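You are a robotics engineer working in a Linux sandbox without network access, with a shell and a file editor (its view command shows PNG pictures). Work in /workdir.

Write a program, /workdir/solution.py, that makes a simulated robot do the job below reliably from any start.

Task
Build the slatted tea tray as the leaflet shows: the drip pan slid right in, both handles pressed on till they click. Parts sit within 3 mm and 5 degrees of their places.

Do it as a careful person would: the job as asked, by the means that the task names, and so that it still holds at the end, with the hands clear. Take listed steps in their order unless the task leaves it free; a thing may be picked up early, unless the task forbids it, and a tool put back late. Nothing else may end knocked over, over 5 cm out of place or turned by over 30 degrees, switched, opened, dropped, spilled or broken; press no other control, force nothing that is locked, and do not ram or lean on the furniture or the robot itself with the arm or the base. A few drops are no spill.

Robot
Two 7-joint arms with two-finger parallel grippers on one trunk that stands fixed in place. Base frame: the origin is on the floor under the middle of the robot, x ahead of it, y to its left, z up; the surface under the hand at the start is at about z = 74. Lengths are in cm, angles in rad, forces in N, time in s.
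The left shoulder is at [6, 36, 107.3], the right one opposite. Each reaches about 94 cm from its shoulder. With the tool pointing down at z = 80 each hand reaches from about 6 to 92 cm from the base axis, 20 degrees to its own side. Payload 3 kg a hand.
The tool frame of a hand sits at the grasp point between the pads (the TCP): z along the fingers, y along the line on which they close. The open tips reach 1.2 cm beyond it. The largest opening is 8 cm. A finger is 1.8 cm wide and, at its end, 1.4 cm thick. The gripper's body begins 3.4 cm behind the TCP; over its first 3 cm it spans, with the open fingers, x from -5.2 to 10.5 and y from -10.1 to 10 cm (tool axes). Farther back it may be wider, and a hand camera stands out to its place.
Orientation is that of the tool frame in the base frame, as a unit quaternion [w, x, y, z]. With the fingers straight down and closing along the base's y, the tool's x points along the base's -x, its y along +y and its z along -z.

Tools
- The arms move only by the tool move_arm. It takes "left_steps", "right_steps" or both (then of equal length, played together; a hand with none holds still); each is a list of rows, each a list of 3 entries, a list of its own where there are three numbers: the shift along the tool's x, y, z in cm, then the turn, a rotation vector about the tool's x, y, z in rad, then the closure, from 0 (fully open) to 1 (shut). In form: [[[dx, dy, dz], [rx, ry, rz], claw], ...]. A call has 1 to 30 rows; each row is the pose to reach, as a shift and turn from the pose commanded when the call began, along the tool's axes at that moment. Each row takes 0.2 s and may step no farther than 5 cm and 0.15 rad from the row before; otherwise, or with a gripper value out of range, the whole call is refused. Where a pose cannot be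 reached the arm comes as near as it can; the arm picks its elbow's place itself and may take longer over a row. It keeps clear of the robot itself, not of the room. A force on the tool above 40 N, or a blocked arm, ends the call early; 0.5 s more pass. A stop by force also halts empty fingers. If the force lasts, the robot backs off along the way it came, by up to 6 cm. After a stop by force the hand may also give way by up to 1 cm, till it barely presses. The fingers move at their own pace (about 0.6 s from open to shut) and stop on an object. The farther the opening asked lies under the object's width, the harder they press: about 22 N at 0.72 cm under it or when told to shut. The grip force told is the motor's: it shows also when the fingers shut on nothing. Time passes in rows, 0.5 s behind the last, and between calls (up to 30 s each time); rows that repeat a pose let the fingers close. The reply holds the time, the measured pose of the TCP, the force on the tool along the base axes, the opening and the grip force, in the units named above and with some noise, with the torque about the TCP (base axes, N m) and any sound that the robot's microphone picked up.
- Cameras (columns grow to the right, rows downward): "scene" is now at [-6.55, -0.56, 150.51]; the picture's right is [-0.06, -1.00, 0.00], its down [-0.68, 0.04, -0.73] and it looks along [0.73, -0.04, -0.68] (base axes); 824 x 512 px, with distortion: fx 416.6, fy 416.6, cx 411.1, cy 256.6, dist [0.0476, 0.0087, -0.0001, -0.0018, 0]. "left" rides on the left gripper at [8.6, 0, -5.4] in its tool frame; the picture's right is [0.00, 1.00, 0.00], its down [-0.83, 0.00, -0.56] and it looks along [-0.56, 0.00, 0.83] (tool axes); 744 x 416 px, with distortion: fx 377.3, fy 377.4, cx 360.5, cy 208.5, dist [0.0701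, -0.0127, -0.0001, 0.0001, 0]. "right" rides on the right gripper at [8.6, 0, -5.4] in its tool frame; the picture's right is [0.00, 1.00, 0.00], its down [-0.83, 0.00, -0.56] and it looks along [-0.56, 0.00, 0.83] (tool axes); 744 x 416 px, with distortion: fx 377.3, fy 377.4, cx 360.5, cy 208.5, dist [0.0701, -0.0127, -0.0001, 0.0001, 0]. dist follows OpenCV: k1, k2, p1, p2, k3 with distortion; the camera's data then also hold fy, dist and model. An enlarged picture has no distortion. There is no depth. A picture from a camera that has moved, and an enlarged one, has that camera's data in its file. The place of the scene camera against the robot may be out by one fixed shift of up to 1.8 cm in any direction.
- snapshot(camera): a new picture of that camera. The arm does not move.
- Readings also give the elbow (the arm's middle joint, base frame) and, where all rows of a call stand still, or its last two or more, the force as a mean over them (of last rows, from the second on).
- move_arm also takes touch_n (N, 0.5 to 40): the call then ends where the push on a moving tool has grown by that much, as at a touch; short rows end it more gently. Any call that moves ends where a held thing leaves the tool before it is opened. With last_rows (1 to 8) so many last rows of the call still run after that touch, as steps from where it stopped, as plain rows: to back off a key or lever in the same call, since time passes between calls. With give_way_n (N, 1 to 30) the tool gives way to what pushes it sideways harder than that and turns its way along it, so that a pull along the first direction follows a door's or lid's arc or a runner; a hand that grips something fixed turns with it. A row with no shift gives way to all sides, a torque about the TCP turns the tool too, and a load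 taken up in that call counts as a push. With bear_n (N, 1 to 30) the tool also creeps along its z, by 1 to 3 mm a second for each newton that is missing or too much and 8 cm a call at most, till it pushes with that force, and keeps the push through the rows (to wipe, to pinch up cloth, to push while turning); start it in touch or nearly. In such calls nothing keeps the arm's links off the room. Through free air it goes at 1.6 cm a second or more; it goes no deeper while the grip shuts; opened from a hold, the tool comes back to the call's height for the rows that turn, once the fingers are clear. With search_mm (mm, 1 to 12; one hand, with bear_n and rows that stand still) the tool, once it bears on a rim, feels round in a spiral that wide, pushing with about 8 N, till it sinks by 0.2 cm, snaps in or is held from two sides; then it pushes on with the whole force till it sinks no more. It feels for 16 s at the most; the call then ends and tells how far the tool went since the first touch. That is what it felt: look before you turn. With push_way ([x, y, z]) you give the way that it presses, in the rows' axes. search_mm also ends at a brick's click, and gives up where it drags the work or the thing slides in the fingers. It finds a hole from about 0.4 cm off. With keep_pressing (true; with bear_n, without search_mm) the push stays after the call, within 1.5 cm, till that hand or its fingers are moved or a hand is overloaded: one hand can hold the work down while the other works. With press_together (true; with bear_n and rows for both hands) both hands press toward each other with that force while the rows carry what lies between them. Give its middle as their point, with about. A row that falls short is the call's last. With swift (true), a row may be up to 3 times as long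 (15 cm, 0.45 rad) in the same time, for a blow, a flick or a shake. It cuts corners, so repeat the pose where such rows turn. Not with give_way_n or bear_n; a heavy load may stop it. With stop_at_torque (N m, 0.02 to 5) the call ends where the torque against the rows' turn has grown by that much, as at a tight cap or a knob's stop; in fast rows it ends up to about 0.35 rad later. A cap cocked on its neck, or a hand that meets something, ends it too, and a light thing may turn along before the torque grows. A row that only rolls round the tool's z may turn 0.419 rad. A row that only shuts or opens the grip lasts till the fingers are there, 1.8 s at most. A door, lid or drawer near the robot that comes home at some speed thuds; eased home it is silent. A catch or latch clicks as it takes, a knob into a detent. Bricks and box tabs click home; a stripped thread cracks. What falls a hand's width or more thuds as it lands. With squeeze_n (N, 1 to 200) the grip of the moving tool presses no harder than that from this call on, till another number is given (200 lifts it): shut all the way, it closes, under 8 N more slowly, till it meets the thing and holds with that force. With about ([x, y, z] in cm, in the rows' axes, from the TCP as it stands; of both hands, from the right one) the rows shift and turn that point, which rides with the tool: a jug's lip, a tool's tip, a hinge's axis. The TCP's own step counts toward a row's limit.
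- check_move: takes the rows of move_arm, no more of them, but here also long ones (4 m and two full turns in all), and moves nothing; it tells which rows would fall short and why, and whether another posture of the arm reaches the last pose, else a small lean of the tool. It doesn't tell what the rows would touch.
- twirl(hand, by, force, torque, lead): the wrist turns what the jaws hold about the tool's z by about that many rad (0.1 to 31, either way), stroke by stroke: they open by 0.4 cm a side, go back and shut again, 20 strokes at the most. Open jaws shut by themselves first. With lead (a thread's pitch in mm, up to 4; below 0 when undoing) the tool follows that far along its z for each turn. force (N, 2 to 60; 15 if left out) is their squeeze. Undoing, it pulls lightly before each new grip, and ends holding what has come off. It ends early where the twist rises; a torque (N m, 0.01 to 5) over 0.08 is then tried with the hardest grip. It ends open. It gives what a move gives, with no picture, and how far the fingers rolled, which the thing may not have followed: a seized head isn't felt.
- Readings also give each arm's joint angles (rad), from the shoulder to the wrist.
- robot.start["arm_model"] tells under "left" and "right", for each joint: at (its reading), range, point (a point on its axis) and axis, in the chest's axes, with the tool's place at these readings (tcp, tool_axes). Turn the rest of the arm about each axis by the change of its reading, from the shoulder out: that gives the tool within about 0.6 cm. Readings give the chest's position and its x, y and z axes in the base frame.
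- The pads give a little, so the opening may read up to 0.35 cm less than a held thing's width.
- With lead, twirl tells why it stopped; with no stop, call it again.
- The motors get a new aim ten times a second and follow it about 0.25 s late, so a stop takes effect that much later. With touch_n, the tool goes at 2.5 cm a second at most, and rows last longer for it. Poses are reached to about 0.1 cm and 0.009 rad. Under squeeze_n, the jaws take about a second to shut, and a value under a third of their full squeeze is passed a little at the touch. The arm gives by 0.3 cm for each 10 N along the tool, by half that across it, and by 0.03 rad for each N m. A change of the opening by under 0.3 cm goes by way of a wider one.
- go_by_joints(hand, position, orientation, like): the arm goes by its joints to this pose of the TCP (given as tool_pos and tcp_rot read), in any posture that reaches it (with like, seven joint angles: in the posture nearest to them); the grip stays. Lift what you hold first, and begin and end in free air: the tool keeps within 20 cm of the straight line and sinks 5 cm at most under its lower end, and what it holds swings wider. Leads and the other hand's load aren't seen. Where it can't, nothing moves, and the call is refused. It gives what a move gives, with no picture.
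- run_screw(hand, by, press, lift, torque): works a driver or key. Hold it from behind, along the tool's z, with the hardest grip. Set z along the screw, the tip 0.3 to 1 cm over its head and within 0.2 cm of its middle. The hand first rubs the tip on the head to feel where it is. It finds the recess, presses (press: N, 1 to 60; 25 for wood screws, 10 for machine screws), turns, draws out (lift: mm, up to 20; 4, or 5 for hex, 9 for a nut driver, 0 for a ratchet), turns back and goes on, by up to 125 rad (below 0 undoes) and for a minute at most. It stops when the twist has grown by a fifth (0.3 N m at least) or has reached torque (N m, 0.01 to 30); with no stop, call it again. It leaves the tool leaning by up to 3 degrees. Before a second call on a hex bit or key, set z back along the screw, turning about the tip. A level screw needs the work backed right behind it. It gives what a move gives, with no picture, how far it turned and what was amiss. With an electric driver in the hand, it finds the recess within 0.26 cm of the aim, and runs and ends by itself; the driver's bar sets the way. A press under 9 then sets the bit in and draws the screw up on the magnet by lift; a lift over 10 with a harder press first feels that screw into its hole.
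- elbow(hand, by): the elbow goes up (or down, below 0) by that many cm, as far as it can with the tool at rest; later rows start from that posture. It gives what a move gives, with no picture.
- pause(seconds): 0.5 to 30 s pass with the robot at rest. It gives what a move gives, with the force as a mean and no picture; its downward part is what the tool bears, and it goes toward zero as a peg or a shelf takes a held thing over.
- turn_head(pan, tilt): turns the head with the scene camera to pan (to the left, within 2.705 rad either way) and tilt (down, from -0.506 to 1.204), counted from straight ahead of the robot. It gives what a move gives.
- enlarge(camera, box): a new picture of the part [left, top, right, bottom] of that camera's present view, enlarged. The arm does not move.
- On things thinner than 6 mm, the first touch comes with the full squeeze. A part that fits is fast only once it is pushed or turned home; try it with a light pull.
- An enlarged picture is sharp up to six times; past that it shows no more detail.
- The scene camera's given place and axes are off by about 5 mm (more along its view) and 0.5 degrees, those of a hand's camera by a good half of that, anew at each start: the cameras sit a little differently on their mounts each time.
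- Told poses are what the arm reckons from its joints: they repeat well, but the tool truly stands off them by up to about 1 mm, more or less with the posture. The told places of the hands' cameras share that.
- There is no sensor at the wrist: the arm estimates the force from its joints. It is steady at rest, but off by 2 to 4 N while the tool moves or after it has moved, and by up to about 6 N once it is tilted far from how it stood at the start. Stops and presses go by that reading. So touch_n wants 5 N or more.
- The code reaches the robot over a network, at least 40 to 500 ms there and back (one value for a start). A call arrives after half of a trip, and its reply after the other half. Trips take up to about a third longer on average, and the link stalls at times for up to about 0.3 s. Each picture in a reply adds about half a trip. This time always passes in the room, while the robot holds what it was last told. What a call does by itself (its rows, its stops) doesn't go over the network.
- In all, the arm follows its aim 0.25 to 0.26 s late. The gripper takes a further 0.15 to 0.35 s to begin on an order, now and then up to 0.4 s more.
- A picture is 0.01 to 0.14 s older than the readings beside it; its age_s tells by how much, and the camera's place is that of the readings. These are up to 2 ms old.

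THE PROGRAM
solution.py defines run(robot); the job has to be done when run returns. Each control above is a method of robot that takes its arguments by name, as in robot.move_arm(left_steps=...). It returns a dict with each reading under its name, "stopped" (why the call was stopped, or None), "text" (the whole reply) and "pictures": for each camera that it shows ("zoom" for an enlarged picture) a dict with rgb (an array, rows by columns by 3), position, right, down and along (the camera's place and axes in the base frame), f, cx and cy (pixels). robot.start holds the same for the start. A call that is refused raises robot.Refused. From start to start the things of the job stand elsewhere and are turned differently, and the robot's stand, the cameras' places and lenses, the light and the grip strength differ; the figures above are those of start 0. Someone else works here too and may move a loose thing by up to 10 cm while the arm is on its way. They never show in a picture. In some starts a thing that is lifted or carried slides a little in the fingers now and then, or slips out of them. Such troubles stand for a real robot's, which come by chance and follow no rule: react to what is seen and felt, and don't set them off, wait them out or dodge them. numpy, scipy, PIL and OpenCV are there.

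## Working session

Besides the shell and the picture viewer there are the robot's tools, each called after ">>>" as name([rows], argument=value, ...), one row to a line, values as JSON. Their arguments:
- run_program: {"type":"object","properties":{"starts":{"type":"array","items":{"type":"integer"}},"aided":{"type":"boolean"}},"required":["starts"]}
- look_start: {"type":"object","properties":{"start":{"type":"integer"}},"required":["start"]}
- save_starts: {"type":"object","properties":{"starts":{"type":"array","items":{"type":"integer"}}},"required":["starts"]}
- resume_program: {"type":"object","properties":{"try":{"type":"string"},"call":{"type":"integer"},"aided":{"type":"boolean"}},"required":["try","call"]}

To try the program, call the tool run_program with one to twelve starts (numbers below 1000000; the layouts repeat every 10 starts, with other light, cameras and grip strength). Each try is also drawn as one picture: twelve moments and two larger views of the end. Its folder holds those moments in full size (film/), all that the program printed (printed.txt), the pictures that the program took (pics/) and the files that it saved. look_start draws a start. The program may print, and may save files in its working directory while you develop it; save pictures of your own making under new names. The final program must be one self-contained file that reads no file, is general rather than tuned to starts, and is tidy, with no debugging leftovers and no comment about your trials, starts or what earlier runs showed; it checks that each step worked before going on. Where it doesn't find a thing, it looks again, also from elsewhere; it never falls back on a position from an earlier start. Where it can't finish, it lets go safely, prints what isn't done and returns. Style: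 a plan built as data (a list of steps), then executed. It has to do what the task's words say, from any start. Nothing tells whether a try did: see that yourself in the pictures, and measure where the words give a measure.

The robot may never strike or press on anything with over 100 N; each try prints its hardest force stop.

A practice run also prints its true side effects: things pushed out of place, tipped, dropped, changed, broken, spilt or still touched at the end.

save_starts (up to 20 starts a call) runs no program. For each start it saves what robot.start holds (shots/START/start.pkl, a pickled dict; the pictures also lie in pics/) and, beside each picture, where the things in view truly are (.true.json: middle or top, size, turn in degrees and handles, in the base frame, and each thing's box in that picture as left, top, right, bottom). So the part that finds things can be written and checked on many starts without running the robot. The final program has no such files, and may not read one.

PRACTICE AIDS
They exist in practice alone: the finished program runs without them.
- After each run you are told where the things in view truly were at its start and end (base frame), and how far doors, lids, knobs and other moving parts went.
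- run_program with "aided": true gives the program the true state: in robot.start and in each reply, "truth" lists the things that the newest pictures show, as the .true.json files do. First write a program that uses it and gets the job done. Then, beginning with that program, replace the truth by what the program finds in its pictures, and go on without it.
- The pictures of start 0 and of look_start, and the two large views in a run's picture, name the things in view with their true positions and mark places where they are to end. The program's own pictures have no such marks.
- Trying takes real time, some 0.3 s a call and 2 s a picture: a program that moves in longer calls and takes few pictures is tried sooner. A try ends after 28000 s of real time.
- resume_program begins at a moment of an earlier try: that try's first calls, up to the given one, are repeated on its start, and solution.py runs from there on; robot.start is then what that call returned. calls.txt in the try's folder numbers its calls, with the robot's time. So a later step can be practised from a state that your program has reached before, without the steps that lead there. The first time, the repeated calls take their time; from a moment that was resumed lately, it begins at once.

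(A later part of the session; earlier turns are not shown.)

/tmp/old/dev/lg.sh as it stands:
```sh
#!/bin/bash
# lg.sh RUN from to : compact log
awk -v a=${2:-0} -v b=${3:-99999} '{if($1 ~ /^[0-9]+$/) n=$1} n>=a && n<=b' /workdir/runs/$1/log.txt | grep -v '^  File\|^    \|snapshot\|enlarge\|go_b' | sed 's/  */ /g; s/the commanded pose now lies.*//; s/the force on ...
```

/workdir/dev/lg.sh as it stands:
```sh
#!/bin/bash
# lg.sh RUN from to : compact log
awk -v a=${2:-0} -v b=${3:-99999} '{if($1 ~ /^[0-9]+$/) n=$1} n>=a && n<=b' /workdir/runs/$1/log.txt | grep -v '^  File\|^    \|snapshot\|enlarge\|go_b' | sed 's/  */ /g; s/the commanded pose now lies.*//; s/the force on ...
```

>>> run_program(starts=[91,92,93,94,95,96,97,98,99,100])

```text
start 91: the program ran to its end; ended at 1272 s after 644 calls; force stops 0; side effects: none; picture: runs/046_start91/film.png
truly, at the start (base frame, cm): tea tray frame middle [80.4, -7.0, 77.1], turned -102.0 degrees; drip pan middle [81.4, -36.2, 75.3], turned -100.0 degrees; notched bearer middle [58.9, -23.8, 74.9], turned 88.0 degrees; notched bearer middle [64.2, -35.6, 74.9], turned 100.0 degrees; dark slat middle [84.1, 7.9, 74.8], turned -96.0 degrees; pale slat middle [64.8, 8.9, 74.8], turned -87.0 degrees; dark slat middle [83.3, 12.7, 74.8], turned -101.0 degrees; pale slat middle [69.0, 20.1, 74.8], turned -93.0 degrees; dark slat middle [92.9, 20.5, 74.8], turned -106.0 degrees; pale slat middle [77.0, 26.2, 74.8], turned 66.0 degrees; tray handle middle [61.3, 2.3, 75.5], turned -70.0 degrees; tray handle middle [63.0, -7.6, 75.5], turned -23.0 degrees; needle case middle [58.0, 45.5, 72.9], turned -85.0 degrees; wax tin middle [66.0, 46.5, 73.0], turned -90.0 degrees; reel middle [75.0,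 47.0, 73.2], turned -90.0 degrees
truly, at the end (base frame, cm): tea tray frame middle [77.1, -26.9, 77.1], turned -78.0 degrees; drip pan middle [74.8, -27.3, 75.8], turned -78.0 degrees; notched bearer middle [73.1, -27.8, 77.5], turned 102.0 degrees; notched bearer middle [81.2, -26.1, 77.5], turned 102.0 degrees; dark slat middle [76.8, -25.6, 78.5], turned -78.0 degrees; pale slat middle [64.8, 8.9, 74.8], turned -87.0 degrees; dark slat middle [75.7, -20.1, 78.5], turned -78.0 degrees; pale slat middle [69.0, 20.1, 74.8], turned -93.0 degrees; dark slat middle [76.0, -2.6, 74.8], turned -75.0 degrees; pale slat middle [77.0, 26.2, 74.8], turned 66.0 degrees; tray handle middle [61.3, 2.3, 75.5], turned -70.0 degrees; tray handle middle [63.0, -7.6, 75.5], turned -23.0 degrees
truly, parts that move: kit box inner wall turns from 90 (shut) to 0 (open) degrees: -0 at the start, -0 to -0 on the way, -0 at the end
198 dark slat in notch 3: it does not go into its notches
236 dark slat in notch 3: it does not go into its notches
274 dark slat in notch 3: it does not go into its notches
347 dark slat in notch 5: it does not go into its notches
385 dark slat in notch 5: it does not go into its notches
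423 dark slat in notch 5: it does not go into its notches
461 dark slat in notch 5: it does not go into its notches
476 dark slat in notch 5: the part slipped out of the fingers
523 dark slat in notch 5: it does not go into its notches
561 dark slat in notch 5: it does not go into its notches
599 dark slat in notch 5: it does not go into its notches
637 dark slat in notch 5: it does not go into its notches
644 Not done: dark slat in notch 5, pale slat in notch 2, pale slat in notch 4, pale slat in notch 6, left handle, right handle

start 92: the program ran to its end; ended at 1654 s after 765 calls; force stops 0; side effects: none; picture: runs/046_start92/film.png
truly, at the start (base frame, cm): tea tray frame middle [80.8, -9.0, 77.1], turned -111.0 degrees; drip pan middle [81.6, -37.2, 75.3], turned -171.0 degrees; notched bearer middle [60.8, -18.8, 74.9], turned -92.0 degrees; notched bearer middle [64.5, -37.5, 74.9], turned 93.0 degrees; dark slat middle [85.1, 10.1, 74.8], turned -86.0 degrees; pale slat middle [67.0, 8.1, 74.8], turned 78.0 degrees; dark slat middle [83.5, 14.2, 74.8], turned -90.0 degrees; pale slat middle [64.1, 16.2, 74.8], turned -99.0 degrees; dark slat middle [92.4, 23.1, 74.8], turned 158.0 degrees; pale slat middle [65.8, 29.7, 74.8], turned -165.0 degrees; tray handle middle [63.0, -0.3, 75.5], turned 90.0 degrees; tray handle middle [63.4, -4.5, 75.5], turned -78.0 degrees; needle case middle [58.0, 45.5, 72.9], turned -85.0 degrees; wax tin middle [66.0, 46.5, 73.0], turned -90.0 degrees; reel middle [75.0, 47.0, 73.2], turned -90.0 degrees
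truly, at the end (base frame, cm): tea tray frame middle [73.7, -15.3, 77.1], turned -110.0 degrees; drip pan middle [80.8, -44.7, 75.3], turned 180.0 degrees; notched bearer middle [60.8, -18.8, 74.9], turned -92.0 degrees; notched bearer middle [64.5, -37.5, 74.9], turned 93.0 degrees; dark slat middle [85.1, 10.1, 74.8], turned -86.0 degrees; pale slat middle [67.0, 8.1, 74.8], turned 78.0 degrees; dark slat middle [83.5, 14.2, 74.8], turned -90.0 degrees; pale slat middle [64.1, 16.2, 74.8], turned -99.0 degrees; dark slat middle [92.4, 23.1, 74.8], turned 158.0 degrees; pale slat middle [65.8, 29.7, 74.8], turned -165.0 degrees; tray handle middle [63.0, -0.3, 75.5], turned 90.0 degrees; tray handle middle [63.4, -4.5, 75.5], turned -78.0 degrees
truly, parts that move: kit box inner wall turns from 90 (shut) to 0 (open) degrees: -0 at the start, -0 to -0 on the way, -0 at the end
15 drip pan: the fingertips did not meet the frame
147 drip pan: no pan could be brought within reach
248 drip pan: no pan could be brought within reach
349 drip pan: no pan could be brought within reach
450 drip pan: no pan could be brought within reach
551 drip pan: no pan could be brought within reach
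652 drip pan: no pan could be brought within reach
753 drip pan: no pan could be brought within reach
761 drip pan: the part slipped out of the fingers
765 Not done: drip pan, back bearer, front bearer, dark slat in notch 1, dark slat in notch 3, dark slat in notch 5, pale slat in notch 2, pale slat in notch 4, pale slat in notch 6, left handle, right handle

start 93: the program ran to its end; ended at 734 s after 369 calls; force stops 0; side effects: none; picture: runs/046_start93/film.png
truly, at the start (base frame, cm): tea tray frame middle [81.0, -14.0, 77.1], turned -81.0 degrees; drip pan middle [82.8, -40.6, 75.3], turned -93.0 degrees; notched bearer middle [60.6, -24.2, 74.9], turned 116.0 degrees; notched bearer middle [68.9, -24.0, 74.9], turned 91.0 degrees; dark slat middle [84.3, 1.1, 74.8], turned -95.0 degrees; pale slat middle [60.2, 1.6, 74.8], turned -47.0 degrees; dark slat middle [82.4, 9.2, 74.8], turned 67.0 degrees; pale slat middle [64.4, 9.9, 74.8], turned -96.0 degrees; dark slat middle [80.3, 20.5, 74.8], turned -153.0 degrees; pale slat middle [63.4, 17.7, 74.8], turned -127.0 degrees; tray handle middle [64.8, -6.4, 75.5], turned -93.0 degrees; tray handle middle [60.5, -12.4, 75.5], turned -83.0 degrees; needle case middle [58.0, 40.5, 72.9], turned -85.0 degrees; wax tin middle [66.0, 41.5, 73.0], turned -90.0 degrees; reel middle [75.0, 42.0, 73.2], turned -90.0 degrees
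truly, at the end (base frame, cm): tea tray frame middle [77.3, -22.0, 77.1], turned -60.0 degrees; drip pan middle [75.2, -23.1, 75.8], turned -60.0 degrees; notched bearer middle [80.9, -19.9, 77.5], turned 120.0 degrees; notched bearer middle [73.7, -24.1, 77.5], turned 120.0 degrees; dark slat middle [79.4, -25.7, 78.5], turned -60.0 degrees; pale slat middle [75.1, -18.4, 78.5], turned -60.0 degrees; dark slat middle [76.6, -20.8, 78.5], turned 120.0 degrees; pale slat middle [77.9, -23.3, 78.5], turned -60.0 degrees; dark slat middle [73.8, -15.9, 78.5], turned -60.0 degrees; pale slat middle [80.7, -28.1, 78.5], turned 120.0 degrees; tray handle middle [82.2, -30.5, 80.8], turned -60.0 degrees; tray handle middle [72.3, -13.5, 80.8], turned -60.0 degrees
truly, parts that move: kit box inner wall turns from 90 (shut) to 0 (open) degrees: -0 at the start, -0 to -0 on the way, -0 at the end
218 dark slat in notch 5: the fingers shut to 0.00 cm on what should be 1.3 cm wide
278 pale slat in notch 4: the part slipped out of the fingers
369 The tray is built.

start 94: the program ran to its end; ended at 679 s after 353 calls; force stops 0; side effects: none; picture: runs/046_start94/film.png
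truly, at the start (base frame, cm): tea tray frame middle [80.1, -10.1, 77.1], turned 78.0 degrees; drip pan middle [83.4, -39.3, 75.3], turned -88.0 degrees; notched bearer middle [59.4, -34.8, 74.9], turned -77.0 degrees; notched bearer middle [66.4, -19.9, 74.9], turned -85.0 degrees; dark slat middle [82.7, 6.5, 74.8], turned -94.0 degrees; pale slat middle [64.5, 8.0, 74.8], turned -77.0 degrees; dark slat middle [81.7, 12.3, 74.8], turned -79.0 degrees; pale slat middle [67.9, 19.7, 74.8], turned -86.0 degrees; dark slat middle [90.2, 23.9, 74.8], turned 71.0 degrees; pale slat middle [71.4, 25.3, 74.8], turned -105.0 degrees; tray handle middle [62.2, 2.3, 75.5], turned -80.0 degrees; tray handle middle [58.1, -4.2, 75.5], turned 117.0 degrees; needle case middle [58.0, 45.5, 72.9], turned -85.0 degrees; wax tin middle [66.0, 46.5, 73.0], turned -90.0 degrees; reel middle [75.0, 47.0, 73.2], turned -90.0 degrees
truly, at the end (base frame, cm): tea tray frame middle [76.7, -19.6, 77.1], turned -70.0 degrees; drip pan middle [74.5, -20.3, 75.8], turned -71.0 degrees; notched bearer middle [72.8, -21.0, 77.5], turned -70.0 degrees; notched bearer middle [80.7, -18.1, 77.5], turned -70.0 degrees; dark slat middle [76.1, -18.2, 78.5], turned -70.0 degrees; pale slat middle [75.3, -15.6, 78.5], turned -70.0 degrees; dark slat middle [74.4, -12.9, 78.5], turned -70.0 degrees; pale slat middle [77.1, -20.9, 78.5], turned -70.0 degrees; dark slat middle [78.0, -23.5, 78.5], turned 110.0 degrees; pale slat middle [79.0, -26.1, 78.5], turned -71.0 degrees; tray handle middle [80.0, -28.9, 80.8], turned -70.0 degrees; tray handle middle [73.4, -10.3, 80.8], turned 109.0 degrees
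truly, parts that move: kit box inner wall turns from 90 (shut) to 0 (open) degrees: -0 at the start, -0 to -0 on the way, -0 at the end
353 The tray is built.

start 95: the program ran to its end; ended at 865 s after 441 calls; force stops 0; side effects: none; picture: runs/046_start95/film.png
truly, at the start (base frame, cm): tea tray frame middle [80.3, -16.2, 77.1], turned -177.0 degrees; drip pan middle [85.5, -44.2, 75.3], turned -162.0 degrees; notched bearer middle [59.9, -31.3, 74.9], turned -85.0 degrees; notched bearer middle [77.2, -30.2, 74.9], turned 3.0 degrees; dark slat middle [84.6, -1.4, 74.8], turned -62.0 degrees; pale slat middle [70.6, 4.9, 74.8], turned 3.0 degrees; dark slat middle [80.8, 13.6, 74.8], turned -115.0 degrees; pale slat middle [63.9, 10.3, 74.8], turned -159.0 degrees; dark slat middle [93.1, 22.1, 74.8], turned -111.0 degrees; pale slat middle [75.6, 25.9, 74.8], turned -99.0 degrees; tray handle middle [61.5, 1.1, 75.5], turned -88.0 degrees; tray handle middle [60.5, -11.9, 75.5], turned 30.0 degrees; needle case middle [58.0, 45.5, 72.9], turned -85.0 degrees; wax tin middle [66.0, 46.5, 73.0], turned -90.0 degrees
truly, at the end (base frame, cm): tea tray frame middle [75.8, -26.5, 77.1], turned -70.0 degrees; drip pan middle [73.7, -27.3, 75.8], turned -70.0 degrees; notched bearer middle [79.8, -25.0, 77.5], turned -69.0 degrees; notched bearer middle [71.9, -27.9, 77.5], turned 110.0 degrees; dark slat middle [75.3, -25.2, 78.5], turned -70.0 degrees; pale slat middle [78.3, -33.1, 78.5], turned -70.0 degrees; dark slat middle [73.4, -19.9, 78.5], turned -69.0 degrees; pale slat middle [76.3, -27.8, 78.5], turned 110.0 degrees; dark slat middle [77.3, -30.4, 78.5], turned 110.0 degrees; pale slat middle [74.3, -22.6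, 78.5], turned -70.0 degrees; tray handle middle [79.3, -35.7, 80.8], turned -70.0 degrees; tray handle middle [72.4, -17.2, 80.8], turned 110.0 degrees
truly, parts that move: kit box inner wall turns from 90 (shut) to 0 (open) degrees: -0 at the start, -0 to -0 on the way, -0 at the end
186 dark slat in notch 3: the part slipped out of the fingers
234 dark slat in notch 5: the part slipped out of the fingers
276 pale slat in notch 2: the part slipped out of the fingers
288 pale slat in notch 2: the part slipped out of the fingers
418 right handle: the drip pan has come out of its place
441 The tray is built.

start 96: the program ran to its end; ended at 617 s after 326 calls; force stops 0; side effects: none; picture: runs/046_start96/film.png
truly, at the start (base frame, cm): tea tray frame middle [79.8, -12.4, 77.1], turned -89.0 degrees; drip pan middle [82.0, -37.0, 75.3], turned -86.0 degrees; notched bearer middle [60.5, -28.3, 74.9], turned 96.0 degrees; notched bearer middle [66.2, -19.0, 74.9], turned -95.0 degrees; dark slat middle [80.9, 10.7, 74.8], turned -61.0 degrees; pale slat middle [63.9, 5.9, 74.8], turned -74.0 degrees; dark slat middle [87.1, 19.9, 74.8], turned 87.0 degrees; pale slat middle [65.3, 11.4, 74.8], turned -98.0 degrees; dark slat middle [81.1, 30.5, 74.8], turned -158.0 degrees; pale slat middle [69.7, 21.0, 74.8], turned 129.0 degrees; tray handle middle [63.4, -1.4, 75.5], turned 52.0 degrees; tray handle middle [58.5, -7.8, 75.5], turned 97.0 degrees; needle case middle [58.0, 45.5, 72.9], turned -85.0 degrees
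truly, at the end (base frame, cm): tea tray frame middle [78.1, -34.0, 77.1], turned -110.0 degrees; drip pan middle [75.9, -33.1, 75.8], turned -110.0 degrees; notched bearer middle [82.0, -35.4, 77.5], turned 70.0 degrees; notched bearer middle [74.2, -32.5, 77.5], turned -110.0 degrees; dark slat middle [78.5, -32.6, 78.5], turned -110.0 degrees; pale slat middle [79.4, -30.0, 78.5], turned -110.0 degrees; dark slat middle [76.6, -37.9, 78.5], turned 70.0 degrees; pale slat middle [77.5, -35.3, 78.5], turned -110.0 degrees; dark slat middle [80.4, -27.4, 78.5], turned 70.0 degrees; pale slat middle [75.6, -40.5, 78.5], turned 70.0 degrees; tray handle middle [74.7, -43.2, 80.8], turned -110.0 degrees; tray handle middle [81.4, -24.7, 80.8], turned 69.0 degrees
truly, parts that move: kit box inner wall turns from 90 (shut) to 0 (open) degrees: -0 at the start, -0 to -0 on the way, -0 at the end
326 The tray is built.

start 97: the program ran to its end; ended at 858 s after 450 calls; force stops 0; side effects: none; picture: runs/046_start97/film.png
truly, at the start (base frame, cm): tea tray frame middle [81.7, -19.0, 77.1], turned -93.0 degrees; drip pan middle [82.8, -45.5, 75.3], turned -97.0 degrees; notched bearer middle [60.0, -40.2, 74.9], turned 108.0 degrees; notched bearer middle [66.9, -28.7, 74.9], turned -97.0 degrees; dark slat middle [85.5, -3.4, 74.8], turned -96.0 degrees; pale slat middle [63.0, -0.3, 74.8], turned -102.0 degrees; dark slat middle [85.8, 2.8, 74.8], turned -98.0 degrees; pale slat middle [68.6, 5.6, 74.8], turned -89.0 degrees; dark slat middle [80.3, 13.0, 74.8], turned -20.0 degrees; pale slat middle [70.9, 14.8, 74.8], turned 157.0 degrees; tray handle middle [61.2, -11.6, 75.5], turned -95.0 degrees; tray handle middle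 [68.7, -8.1, 75.5], turned -21.0 degrees; needle case middle [58.0, 35.5, 72.9], turned -85.0 degrees; wax tin middle [66.0, 36.5, 73.0], turned -90.0 degrees; reel middle [75.0, 37.0, 73.2], turned -90.0 degrees
truly, at the end (base frame, cm): tea tray frame middle [76.7, -33.6, 77.1], turned -79.0 degrees; drip pan middle [74.4, -34.0, 75.8], turned -79.0 degrees; notched bearer middle [72.6, -34.4, 77.5], turned -79.0 degrees; notched bearer middle [80.9, -32.8, 77.5], turned 101.0 degrees; dark slat middle [76.4, -32.2, 78.5], turned -80.0 degrees; pale slat middle [77.9, -40.5, 78.5], turned -80.0 degrees; dark slat middle [77.4, -37.7, 78.5], turned -79.0 degrees; pale slat middle [75.9, -29.5, 78.5], turned -79.0 degrees; dark slat middle [75.4, -26.7, 78.5], turned -79.0 degrees; pale slat middle [76.9, -35.0, 78.5], turned 100.0 degrees; tray handle middle [78.5, -43.3, 80.8], turned 100.0 degrees; tray handle middle [74.9, -23.9, 80.8], turned -80.0 degrees
truly, parts that move: kit box inner wall turns from 90 (shut) to 0 (open) degrees: -0 at the start, -0 to -0 on the way, -0 at the end
15 drip pan: the fingertips did not meet the frame
258 pale slat in notch 2: the part slipped out of the fingers
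263 pushing the frame with the right hand
387 right handle: the part slipped out of the fingers
395 right handle: the handle lies on another face than it seemed to
412 rolling the handle back
450 The tray is built.

start 98: the program ran to its end; ended at 660 s after 372 calls; force stops 0; side effects: none; picture: runs/046_start98/film.png
truly, at the start (base frame, cm): tea tray frame middle [80.2, -14.5, 77.1], turned -92.0 degrees; drip pan middle [80.2, -37.3, 75.3], turned 7.0 degrees; notched bearer middle [58.1, -26.9, 74.9], turned -85.0 degrees; notched bearer middle [62.9, -29.2, 74.9], turned -90.0 degrees; dark slat middle [82.4, -0.3, 74.8], turned -87.0 degrees; pale slat middle [66.2, 7.0, 74.8], turned 85.0 degrees; dark slat middle [86.8, 8.0, 74.8], turned -112.0 degrees; pale slat middle [61.3, 17.2, 74.8], turned -134.0 degrees; dark slat middle [77.3, 18.2, 74.8], turned 43.0 degrees; pale slat middle [69.8, 19.8, 74.8], turned 2.0 degrees; tray handle middle [64.2, -3.0, 75.5], turned 124.0 degrees; tray handle middle [66.1, -15.1, 75.5], turned 60.0 degrees; needle case middle [58.0, 40.5, 72.9], turned -85.0 degrees; wax tin middle [66.0, 41.5, 73.0], turned -90.0 degrees; reel middle [75.0, 42.0, 73.2], turned -90.0 degrees
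truly, at the end (base frame, cm): tea tray frame middle [77.0, -28.3, 77.1], turned -90.0 degrees; drip pan middle [74.6, -28.4, 75.8], turned -90.0 degrees; notched bearer middle [72.8, -28.3, 77.5], turned -90.0 degrees; notched bearer middle [81.2, -28.4, 77.5], turned -90.0 degrees; dark slat middle [77.0, -27.0, 78.5], turned -91.0 degrees; pale slat middle [77.0, -24.2, 78.5], turned 89.0 degrees; dark slat middle [77.0, -32.6, 78.5], turned -90.0 degrees; pale slat middle [76.9, -29.8, 78.5], turned 90.0 degrees; dark slat middle [77.0, -21.4, 78.5], turned -90.0 degrees; pale slat middle [77.0, -35.4, 78.5], turned -90.0 degrees; tray handle middle [77.0, -38.2, 80.8], turned 90.0 degrees; tray handle middle [77.0, -18.5, 80.8], turned -91.0 degrees
truly, parts that move: kit box inner wall turns from 90 (shut) to 0 (open) degrees: -0 at the start, -0 to -0 on the way, -0 at the end
236 pale slat in notch 2: the part slipped out of the fingers
300 pale slat in notch 6: the part slipped out of the fingers
372 The tray is built.

start 99: the program ran to its end; ended at 767 s after 375 calls; force stops 0; side effects: none; picture: runs/046_start99/film.png
truly, at the start (base frame, cm): tea tray frame middle [80.4, -10.9, 77.1], turned 99.0 degrees; drip pan middle [82.1, -37.9, 75.3], turned -10.0 degrees; notched bearer middle [58.9, -30.0, 74.9], turned 80.0 degrees; notched bearer middle [65.9, -24.5, 74.9], turned -100.0 degrees; dark slat middle [74.9, 4.6, 74.8], turned -81.0 degrees; pale slat middle [66.5, 9.0, 74.8], turned -91.0 degrees; dark slat middle [82.0, 10.9, 74.8], turned -89.0 degrees; pale slat middle [67.7, 15.9, 74.8], turned -96.0 degrees; dark slat middle [80.0, 22.7, 74.8], turned 163.0 degrees; pale slat middle [67.9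, 21.4, 74.8], turned -94.0 degrees; tray handle middle [63.9, 2.2, 75.5], turned -144.0 degrees; tray handle middle [62.8, -6.2, 75.5], turned -57.0 degrees; needle case middle [58.0, 45.5, 72.9], turned -85.0 degrees; wax tin middle [66.0, 46.5, 73.0], turned -90.0 degrees
truly, at the end (base frame, cm): tea tray frame middle [75.8, -23.7, 77.1], turned -81.0 degrees; drip pan middle [73.5, -24.1, 75.8], turned -81.0 degrees; notched bearer middle [80.0, -23.1, 77.5], turned 99.0 degrees; notched bearer middle [71.7, -24.5, 77.5], turned -81.0 degrees; dark slat middle [74.7, -16.9, 78.5], turned -81.0 degrees; pale slat middle [75.1, -19.7, 78.5], turned -81.0 degrees; dark slat middle [75.6, -22.4, 78.5], turned -81.0 degrees; pale slat middle [76.0, -25.2, 78.5], turned -81.0 degrees; dark slat middle [76.5, -28.0, 78.5], turned -81.0 degrees; pale slat middle [77.0, -30.7, 78.5], turned -81.0 degrees; tray handle middle [77.4, -33.5, 80.8], turned 100.0 degrees; tray handle middle [74.2, -14.0, 80.8], turned -80.0 degrees
truly, parts that move: kit box inner wall turns from 90 (shut) to 0 (open) degrees: -0 at the start, -0 to -0 on the way, -0 at the end
171 dark slat in notch 3: the fingers shut to 0.00 cm on what should be 1.3 cm wide
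207 pushing the dark slat with the left hand
375 The tray is built.

start 100: the program ran to its end; ended at 1049 s after 550 calls; force stops 0; side effects: none; picture: runs/046_start100/film.png
truly, at the start (base frame, cm): tea tray frame middle [81.6, -9.5, 77.1], turned -89.0 degrees; drip pan middle [80.8, -42.9, 75.3], turned 93.0 degrees; notched bearer middle [61.2, -31.4, 74.9], turned -93.0 degrees; notched bearer middle [77.8, -28.1, 74.9], turned 168.0 degrees; dark slat middle [82.3, 5.6, 74.8], turned -85.0 degrees; pale slat middle [67.1, 8.2, 74.8], turned 90.0 degrees; dark slat middle [82.8, 14.5, 74.8], turned 97.0 degrees; pale slat middle [69.9, 21.9, 74.8], turned 172.0 degrees; dark slat middle [82.7, 19.4, 74.8], turned 79.0 degrees; pale slat middle [61.2, 24.6, 74.8], turned 37.0 degrees; tray handle middle [58.1, -1.9, 75.5], turned 17.0 degrees; tray handle middle [66.4, -7.7, 75.5], turned -48.0 degrees; needle case middle [58.0, 45.5, 72.9], turned -85.0 degrees; wax tin middle [66.0, 46.5, 73.0], turned -90.0 degrees; reel middle [75.0, 47.0, 73.2], turned -90.0 degrees; kit box inner wall middle [66.0, 56.9, 72.1], turned to -0.0 degrees (shut 90.0, open 0.0)
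truly, at the end (base frame, cm): tea tray frame middle [77.0, -28.1, 77.1], turned -90.0 degrees; drip pan middle [74.6, -28.0, 75.8], turned -90.0 degrees; notched bearer middle [81.2, -28.1, 77.5], turned -90.0 degrees; notched bearer middle [72.8, -28.1, 77.5], turned -90.0 degrees; dark slat middle [76.9, -32.3, 78.5], turned -90.0 degrees; pale slat middle [76.9, -23.9, 78.5], turned 89.0 degrees; dark slat middle [76.9, -26.7, 78.5], turned 89.0 degrees; pale slat middle [76.9, -29.5, 78.5], turned 90.0 degrees; dark slat middle [77.0, -21.1, 78.5], turned 90.0 degrees; pale slat middle [76.9, -35.1, 78.5], turned -90.0 degrees; tray handle middle [77.0, -37.9, 80.8], turned -90.0 degrees; tray handle middle [76.9, -18.2, 80.8], turned -90.0 degrees
truly, parts that move: kit box inner wall turns from 90 (shut) to 0 (open) degrees: -0 at the start, -0 to -0 on the way, -0 at the end
92 drip pan: the right hand did not get there (stopped in row 10 (right hand): the force on the tool changed by as much as was asked; the commanded pose now lies on the row's line, as far along as the tool got)
97 pushing the pan with the right hand
217 front bearer: the bearer has slid in the fingers
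277 dark slat in notch 1: it does not sit in its place
293 taking up the stray dark slat
328 dark slat in notch 1: it does not sit in its place
393 dark slat in notch 5: the part slipped out of the fingers
550 The tray is built.
```

```bash
cd /workdir; grep -E "bearings|^##" runs/046_start91/log.txt | cut -c1-200 | head -40; dev/lg.sh 046_start91 145 200 170
```

```text
   bearings level 74.10 mount [ 0.37  0.31  0.55  0.36 -0.07  0.35] [-0.1   0.15  0.03  0.01  0.04 -0.05] shift [-0.07 -0.46  0.08] frame [  80.61   -7.14   74.1     0.      0.   -102.65]
## 36 moving the frame with the right hand
## 61 moving: held [ 0.    0.03  0.04 -0.01 -0.89 -0.3 ] 0.9807692238917718
## 73 moving: drip pan [-0.08 -0.06  0.    0.   -0.44 -0.1 ] 0.86
## 73 moving the frame with the right hand
## 87 moving: drip pan [-0.03 -0.02 -0.06 -0.    0.46  0.25] 0.94
## 96 moving: held [-0.01 -0.01  0.01  0.28  0.14  0.08] 0.8674270213128742
## 103 moving: back bearer [ 0.02  0.01 -0.01 -0.    0.05  0.04] 0.88
## 112 moving: held [-0.07  0.02 -0.02  0.07 -0.6   0.09] 0.9109876392496177
## 119 moving: front bearer [-0.09  0.03 -0.09  0.    0.25 -0.07] 0.9
## 119 moving the dark slat with the left hand
## 143 moving: held [-0.04  0.08  0.02 -0.08 -0.43 -0.04] 0.9057610875619696
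## 152 moving: dark slat in notch 1 [ 0.01 -0.06  0.05  0.   -0.38 -0.07] 0.86
## 152 moving the dark slat with the left hand
## 178 moving: held [-0.9   0.03 -0.15 -0.   -0.05 -0.16] 0.8569350844681104
## 198 dark slat in notch 3: it does not go into its notches
## 216 moving: held [-0.9   0.06 -0.15 -0.01 -0.25 -0.28] 0.8826997940075109
## 236 dark slat in notch 3: it does not go into its notches
## 254 moving: held [-0.9   0.04 -0.1  -0.01 -0.08 -0.02] 0.8938532260228549
## 274 dark slat in notch 3: it does not go into its notches
## 292 moving: held [ 0.19  0.01 -0.21 -0.01  0.48 -0.15] 0.8689532871337147
## 301 moving: dark slat in notch 3 [ 0.04 -0.04  0.01  0.   -0.4  -0.52] 0.96
## 301 moving the dark slat with the left hand
## 327 moving: held [-0.9  -0.   -0.19  0.01  0.01 -0.25] 0.8795971699180528
## 347 dark slat in notch 5: it does not go into its notches
## 365 moving: held [-0.9   0.01 -0.17  0.   -0.03 -0.19] 0.8735450955693455
## 385 dark slat in notch 5: it does not go into its notches
## 403 moving: held [-0.9   0.01 -0.2   0.   -0.   -0.11] 0.8743771890980211
## 423 dark slat in notch 5: it does not go into its notches
## 441 moving: held [-0.9  -0.02 -0.22  0.01 -0.11 -0.09] 0.8785922194157302
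## 461 dark slat in notch 5: it does not go into its notches
## 476 dark slat in notch 5: the part slipped out of the fingers
## 481 moving the dark slat with the right hand
## 503 moving: held [-0.9   0.02 -0.19  0.   -0.24 -0.04] 0.8816299178107079
## 523 dark slat in notch 5: it does not go into its notches
## 541 moving: held [-0.9   0.03 -0.18 -0.   -0.15 -0.16] 0.8721587390942573
## 561 dark slat in notch 5: it does not go into its notches
## 579 moving: held [-0.9   0.01 -0.14  0.   -0.06 -0.03] 0.8681920281700465
## 599 dark slat in notch 5: it does not go into its notches
## 617 moving: held [-0.9   0.02 -0.21  0.   -0.39 -0.38] 0.8830263958275684
145 r move 14 [ 75.85 -18.51 81.18 0.08 -0.35 9.76] w 1.17 F [0.9, 1.0, 0.6] t 327.3 
146 r move 1 [ 75.96 -18.54 81.12 0.24 0.09 9.76] w 1.17 F [-0.9, 1.0, 1.4] t 328.4 
147 r move 7 {'touch_n': 6.0} [ 75.97 -18.47 80.42 0.24 0.09 9.76] w 1.17 F [1.6, 0.0, 2.4] t 330.7 
148 r move 2 [ 75.97 -18.46 80.58 0.24 0.09 9.76] w 1.17 F [0.3, 1.3, 2.2] t 332.0 
149 r move 1 [ 75.98 -18.46 80.59 0.24 0.09 9.76] w 1.66 F [0.3, 0.5, 2.5] t 333.8 
150 r move 2 [ 75.93 -18.45 84.56 0.24 0.09 9.76] w 1.66 F [0.7, 0.7, 0.6] t 335.0 
151 r move 4 [ 73.39 -25.52 91.58 -0.34 0.13 4.24] w 7.96 F [1.2, -0.6, 1.7] t 336.7 
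 fit 152 frame [ 77.12 -25.35 74.1 0. 0. -80.46] [0.89 0.87 0.79] 629
 fit 152 dark slat [ 75.98 -18.5 77.75 0. -0.38 9.47] [ 0.86 0.27 -0.16] 270
## 152 moving: dark slat in notch 1 [ 0.01 -0.06 0.05 0. -0.38 -0.07] 0.86
## 152 moving the dark slat with the left hand
153 r move 3 [ 65.04 -24.94 96.01 0.11 -0. 0.11] w 7.96 F [0.6, 0.7, 2.0] t 341.1 
156 l move 26 [ 82.59 9.03 87.71 0.21 16.82 -172.32] w 2.6 F [-2.3, -0.3, 1.1] t 353.2 
157 l move 3 [ 83.99 7.79 83.49 -0.15 18.09 173.94] w 2.6 F [-0.1, 1.3, -0.9] t 354.6 
 fit 158 dark slat [ 84.07 7.8 74.1 0. 0. 174.75] [0.91 0.94 0.87] 331
 sides {'dark slat': 1.85, 90: 1.28}
159 l move 2 [ 83.68 7.91 78.45 -0.05 17.96 174.54] w 2.6 F [0.3, -0.3, 2.0] t 357.9 
160 l move 5 {'touch_n': 10.0} [ 83.71 7.84 75.96 -0.05 17.96 174.54] w 2.6 F [0.0, -1.9, 2.0] t 359.8 
161 l move 1 [ 83.73 7.89 75.96 -0.09 17.96 175. ] w 1.2 F [0.5, -2.6, 3.6] t 361.5 
162 l move 9 [ 75.58 -2.5 76.88 -0.06 17.95 179.64] w 1.2 F [1.0, 0.0, 1.5] t 364.2 
163 l move 4 {'touch_n': 10.0} [ 75.63 -2.52 75.96 0.04 17.95 -179.76] w 1.2 F [-1.1, -0.3, 1.8] t 365.9 
164 l move 1 [ 75.62 -2.51 75.96 0.04 17.95 -179.76] w 2.6 F [-1.2, 0.0, 1.6] t 367.4 
165 l move 26 [ 66.57 20.92 94.66 -0.05 2.7 -26.6 ] w 2.6 F [-1.0, -1.5, 0.6] t 373.4 
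166 l move 4 [65. 25.06 96.02 -0.34 0. 0.11] w 2.6 F [0.0, -1.4, 1.3] t 375.1 
 survey real 767 cpu 46 frame [ 76.97 -25.37 -80.62] pale s[77,26,156] pale s[65,9,3] dark s[93,20,164] dark s[76,-3,0] pale s[69,20,-3] handle[63,-8,67] handle[61,2,20]
170 r move 8 [76.08 -2.59 83.95 0. -0.23 -0.11] w 2.55 F [-0.5, -0.8, 1.5] t 385.6 
 fit 171 dark slat [76. -2.55 74.1 0. 0. 0.05] [1. 0.99 0.94] 287
 sides {'dark slat': 1.99, 90: 1.37}
172 r move 2 [76.03 -2.61 79.15 0. -0.23 -0.11] w 2.55 F [0.6, -0.7, 1.5] t 388.1 
173 r move 5 {'touch_n': 10.0} [75.94 -2.61 76.43 0. 0. 0. ] w 2.55 F [0.5, 0.1, 1.5] t 390.1 
174 r move 1 [75.94 -2.6 76.45 -0.11 0. 0. ] w 1.17 F [0.2, -0.7, 0.7] t 391.5 
175 r move 14 [ 76.64 -24.04 86.56 0. 0. 9.18] w 1.17 F [0.7, 0.3, 0.5] t 395.4 
177 r move 1 [ 75.78 -24.13 85.54 0. 0. 9.76] w 1.17 F [0.6, -0.6, -0.2] t 397.1 
## 178 moving: held [-0.9 0.03 -0.15 -0. -0.05 -0.16] 0.8569350844681104
 fit 178 frame [ 77.12 -25.32 74.1 0. 0. -80.42] [0.85 1. 0.99] 411
179 r move 5 [ 77.95 -23.81 82.58 0.3 -3.25 9.63] w 1.17 F [0.4, 0.8, 0.8] t 400.2 
180 r move 14 [ 77.71 -23.85 81.3 -0.05 -0.57 9.52] w 1.17 F [0.2, -1.4, 4.3] t 403.9 
181 r move 1 [ 77.72 -23.84 81.16 -0.03 -0.34 9.64] w 1.17 F [-0.7, -1.4, 4.3] t 405.0 
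182 r move 7 {'touch_n': 6.0} [ 77.79 -23.84 80.89 0.01 0.11 9.76] w 1.17 F [0.7, -1.0, 2.5] t 407.3 stopped in row 7 (right hand): TOUCH; 
183 r move 1 [ 77.64 -23.91 81. 0.03 0.34 9.76] w 1.17 F [0.8, 0.7, 1.6] t 408.4 
184 r move 2 [ 77.73 -23.94 81.06 0.13 0.22 9.52] w 1.17 F [0.8, 2.6, 1.7] t 409.7 
185 r move 7 {'touch_n': 6.0} [ 77.7 -23.96 80.86 0.11 -0.01 9.4 ] w 1.17 F [-0.4, 0.6, 1.7] t 411.9 stopped in row 6 (right hand): TOUCH; 
186 r move 1 [ 77.76 -24.12 81.04 -0.22 0.13 10.21] w 1.17 F [-0.2, 1.7, 0.8] t 412.9 
187 r move 3 [ 77.74 -23.86 81.12 -0.01 -0.11 9.98] w 1.17 F [1.2, -2.9, 1.2] t 414.4 
188 r move 7 {'touch_n': 6.0} [ 77.67 -23.78 80.86 -0.11 0.01 10.1 ] w 1.17 F [0.2, -1.6, 1.1] t 416.5 stopped in row 6 (right hand): TOUCH; 
189 r move 1 [ 77.71 -23.74 81.05 -0.23 0.02 9.76] w 1.17 F [0.1, -1.7, 0.7] t 417.6 
190 r move 1 [ 77.71 -23.77 81.13 -0.12 -0.1 9.64] w 1.17 F [0.4, -1.3, 0.8] t 418.6 
191 r move 7 {'touch_n': 6.0} [ 77.75 -23.75 80.89 -0.11 0.01 9.64] w 1.17 F [0.5, 0.8, 1.3] t 420.8 stopped in row 6 (right hand): TOUCH; 
192 r move 1 [ 77.74 -23.86 81.09 -0.11 0.01 9.52] w 1.17 F [1.7, 0.1, 1.1] t 421.9 
193 r move 2 [ 77.79 -24.08 81.06 0.11 -0.01 9.4 ] w 1.17 F [-1.1, 2.6, 1.5] t 423.1 
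194 r move 7 {'touch_n': 6.0} [ 77.75 -24.12 80.87 0.11 -0.01 9.29] w 1.17 F [0.5, 0.9, 1.4] t 425.4 stopped in row 7 (right hand): TOUCH; 
195 r move 1 [ 77.78 -24.15 81.06 0.33 -0.14 9.87] w 1.17 F [0.5, 1.8, -0.1] t 426.5 
196 r move 4 [ 77.67 -23.84 81.02 0. 0. 10.21] w 1.17 F [1.5, -3.7, 1.3] t 428.1 
197 r move 7 {'touch_n': 6.0} [ 77.76 -23.68 80.87 0. 0. 10.44] w 1.17 F [0.8, -1.2, 1.7] t 430.0 stopped in row 5 (right hand): TOUCH; 
198 r move 1 [ 77.6 -23.59 81.1 -0.11 0.01 9.52] w 1.17 F [1.0, -1.5, 1.0] t 431.1 
## 198 dark slat in notch 3: it does not go into its notches
199 r move 14 [ 76.12 -2.43 77.49 0.02 0.36 -30.27] w 1.17 F [1.0, -0.6, 1.5] t 435.2 
200 r move 4 {'touch_n': 10.0} [ 76.13 -2.43 76.72 -0.06 0.22 -30.38] w 1.17 F [1.3, -1.8, 4.8] t 436.9 
```

```bash
cd /workdir; ls; wc -l src/*.py; ls runs | tail -15
```

```text
__pycache__
dev
old
pics
runs
shots
solution.py
src
start0
  246 src/a_geometry.py
  476 src/b_vision.py
  197 src/c_arms.py
  293 src/d_table.py
  713 src/e_job.py
 1925 total
044_start87
044_start88
044_start89
044_start90
045_start90
046_start100
046_start91
046_start92
046_start93
046_start94
046_start95
046_start96
046_start97
046_start98
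046_start99
```

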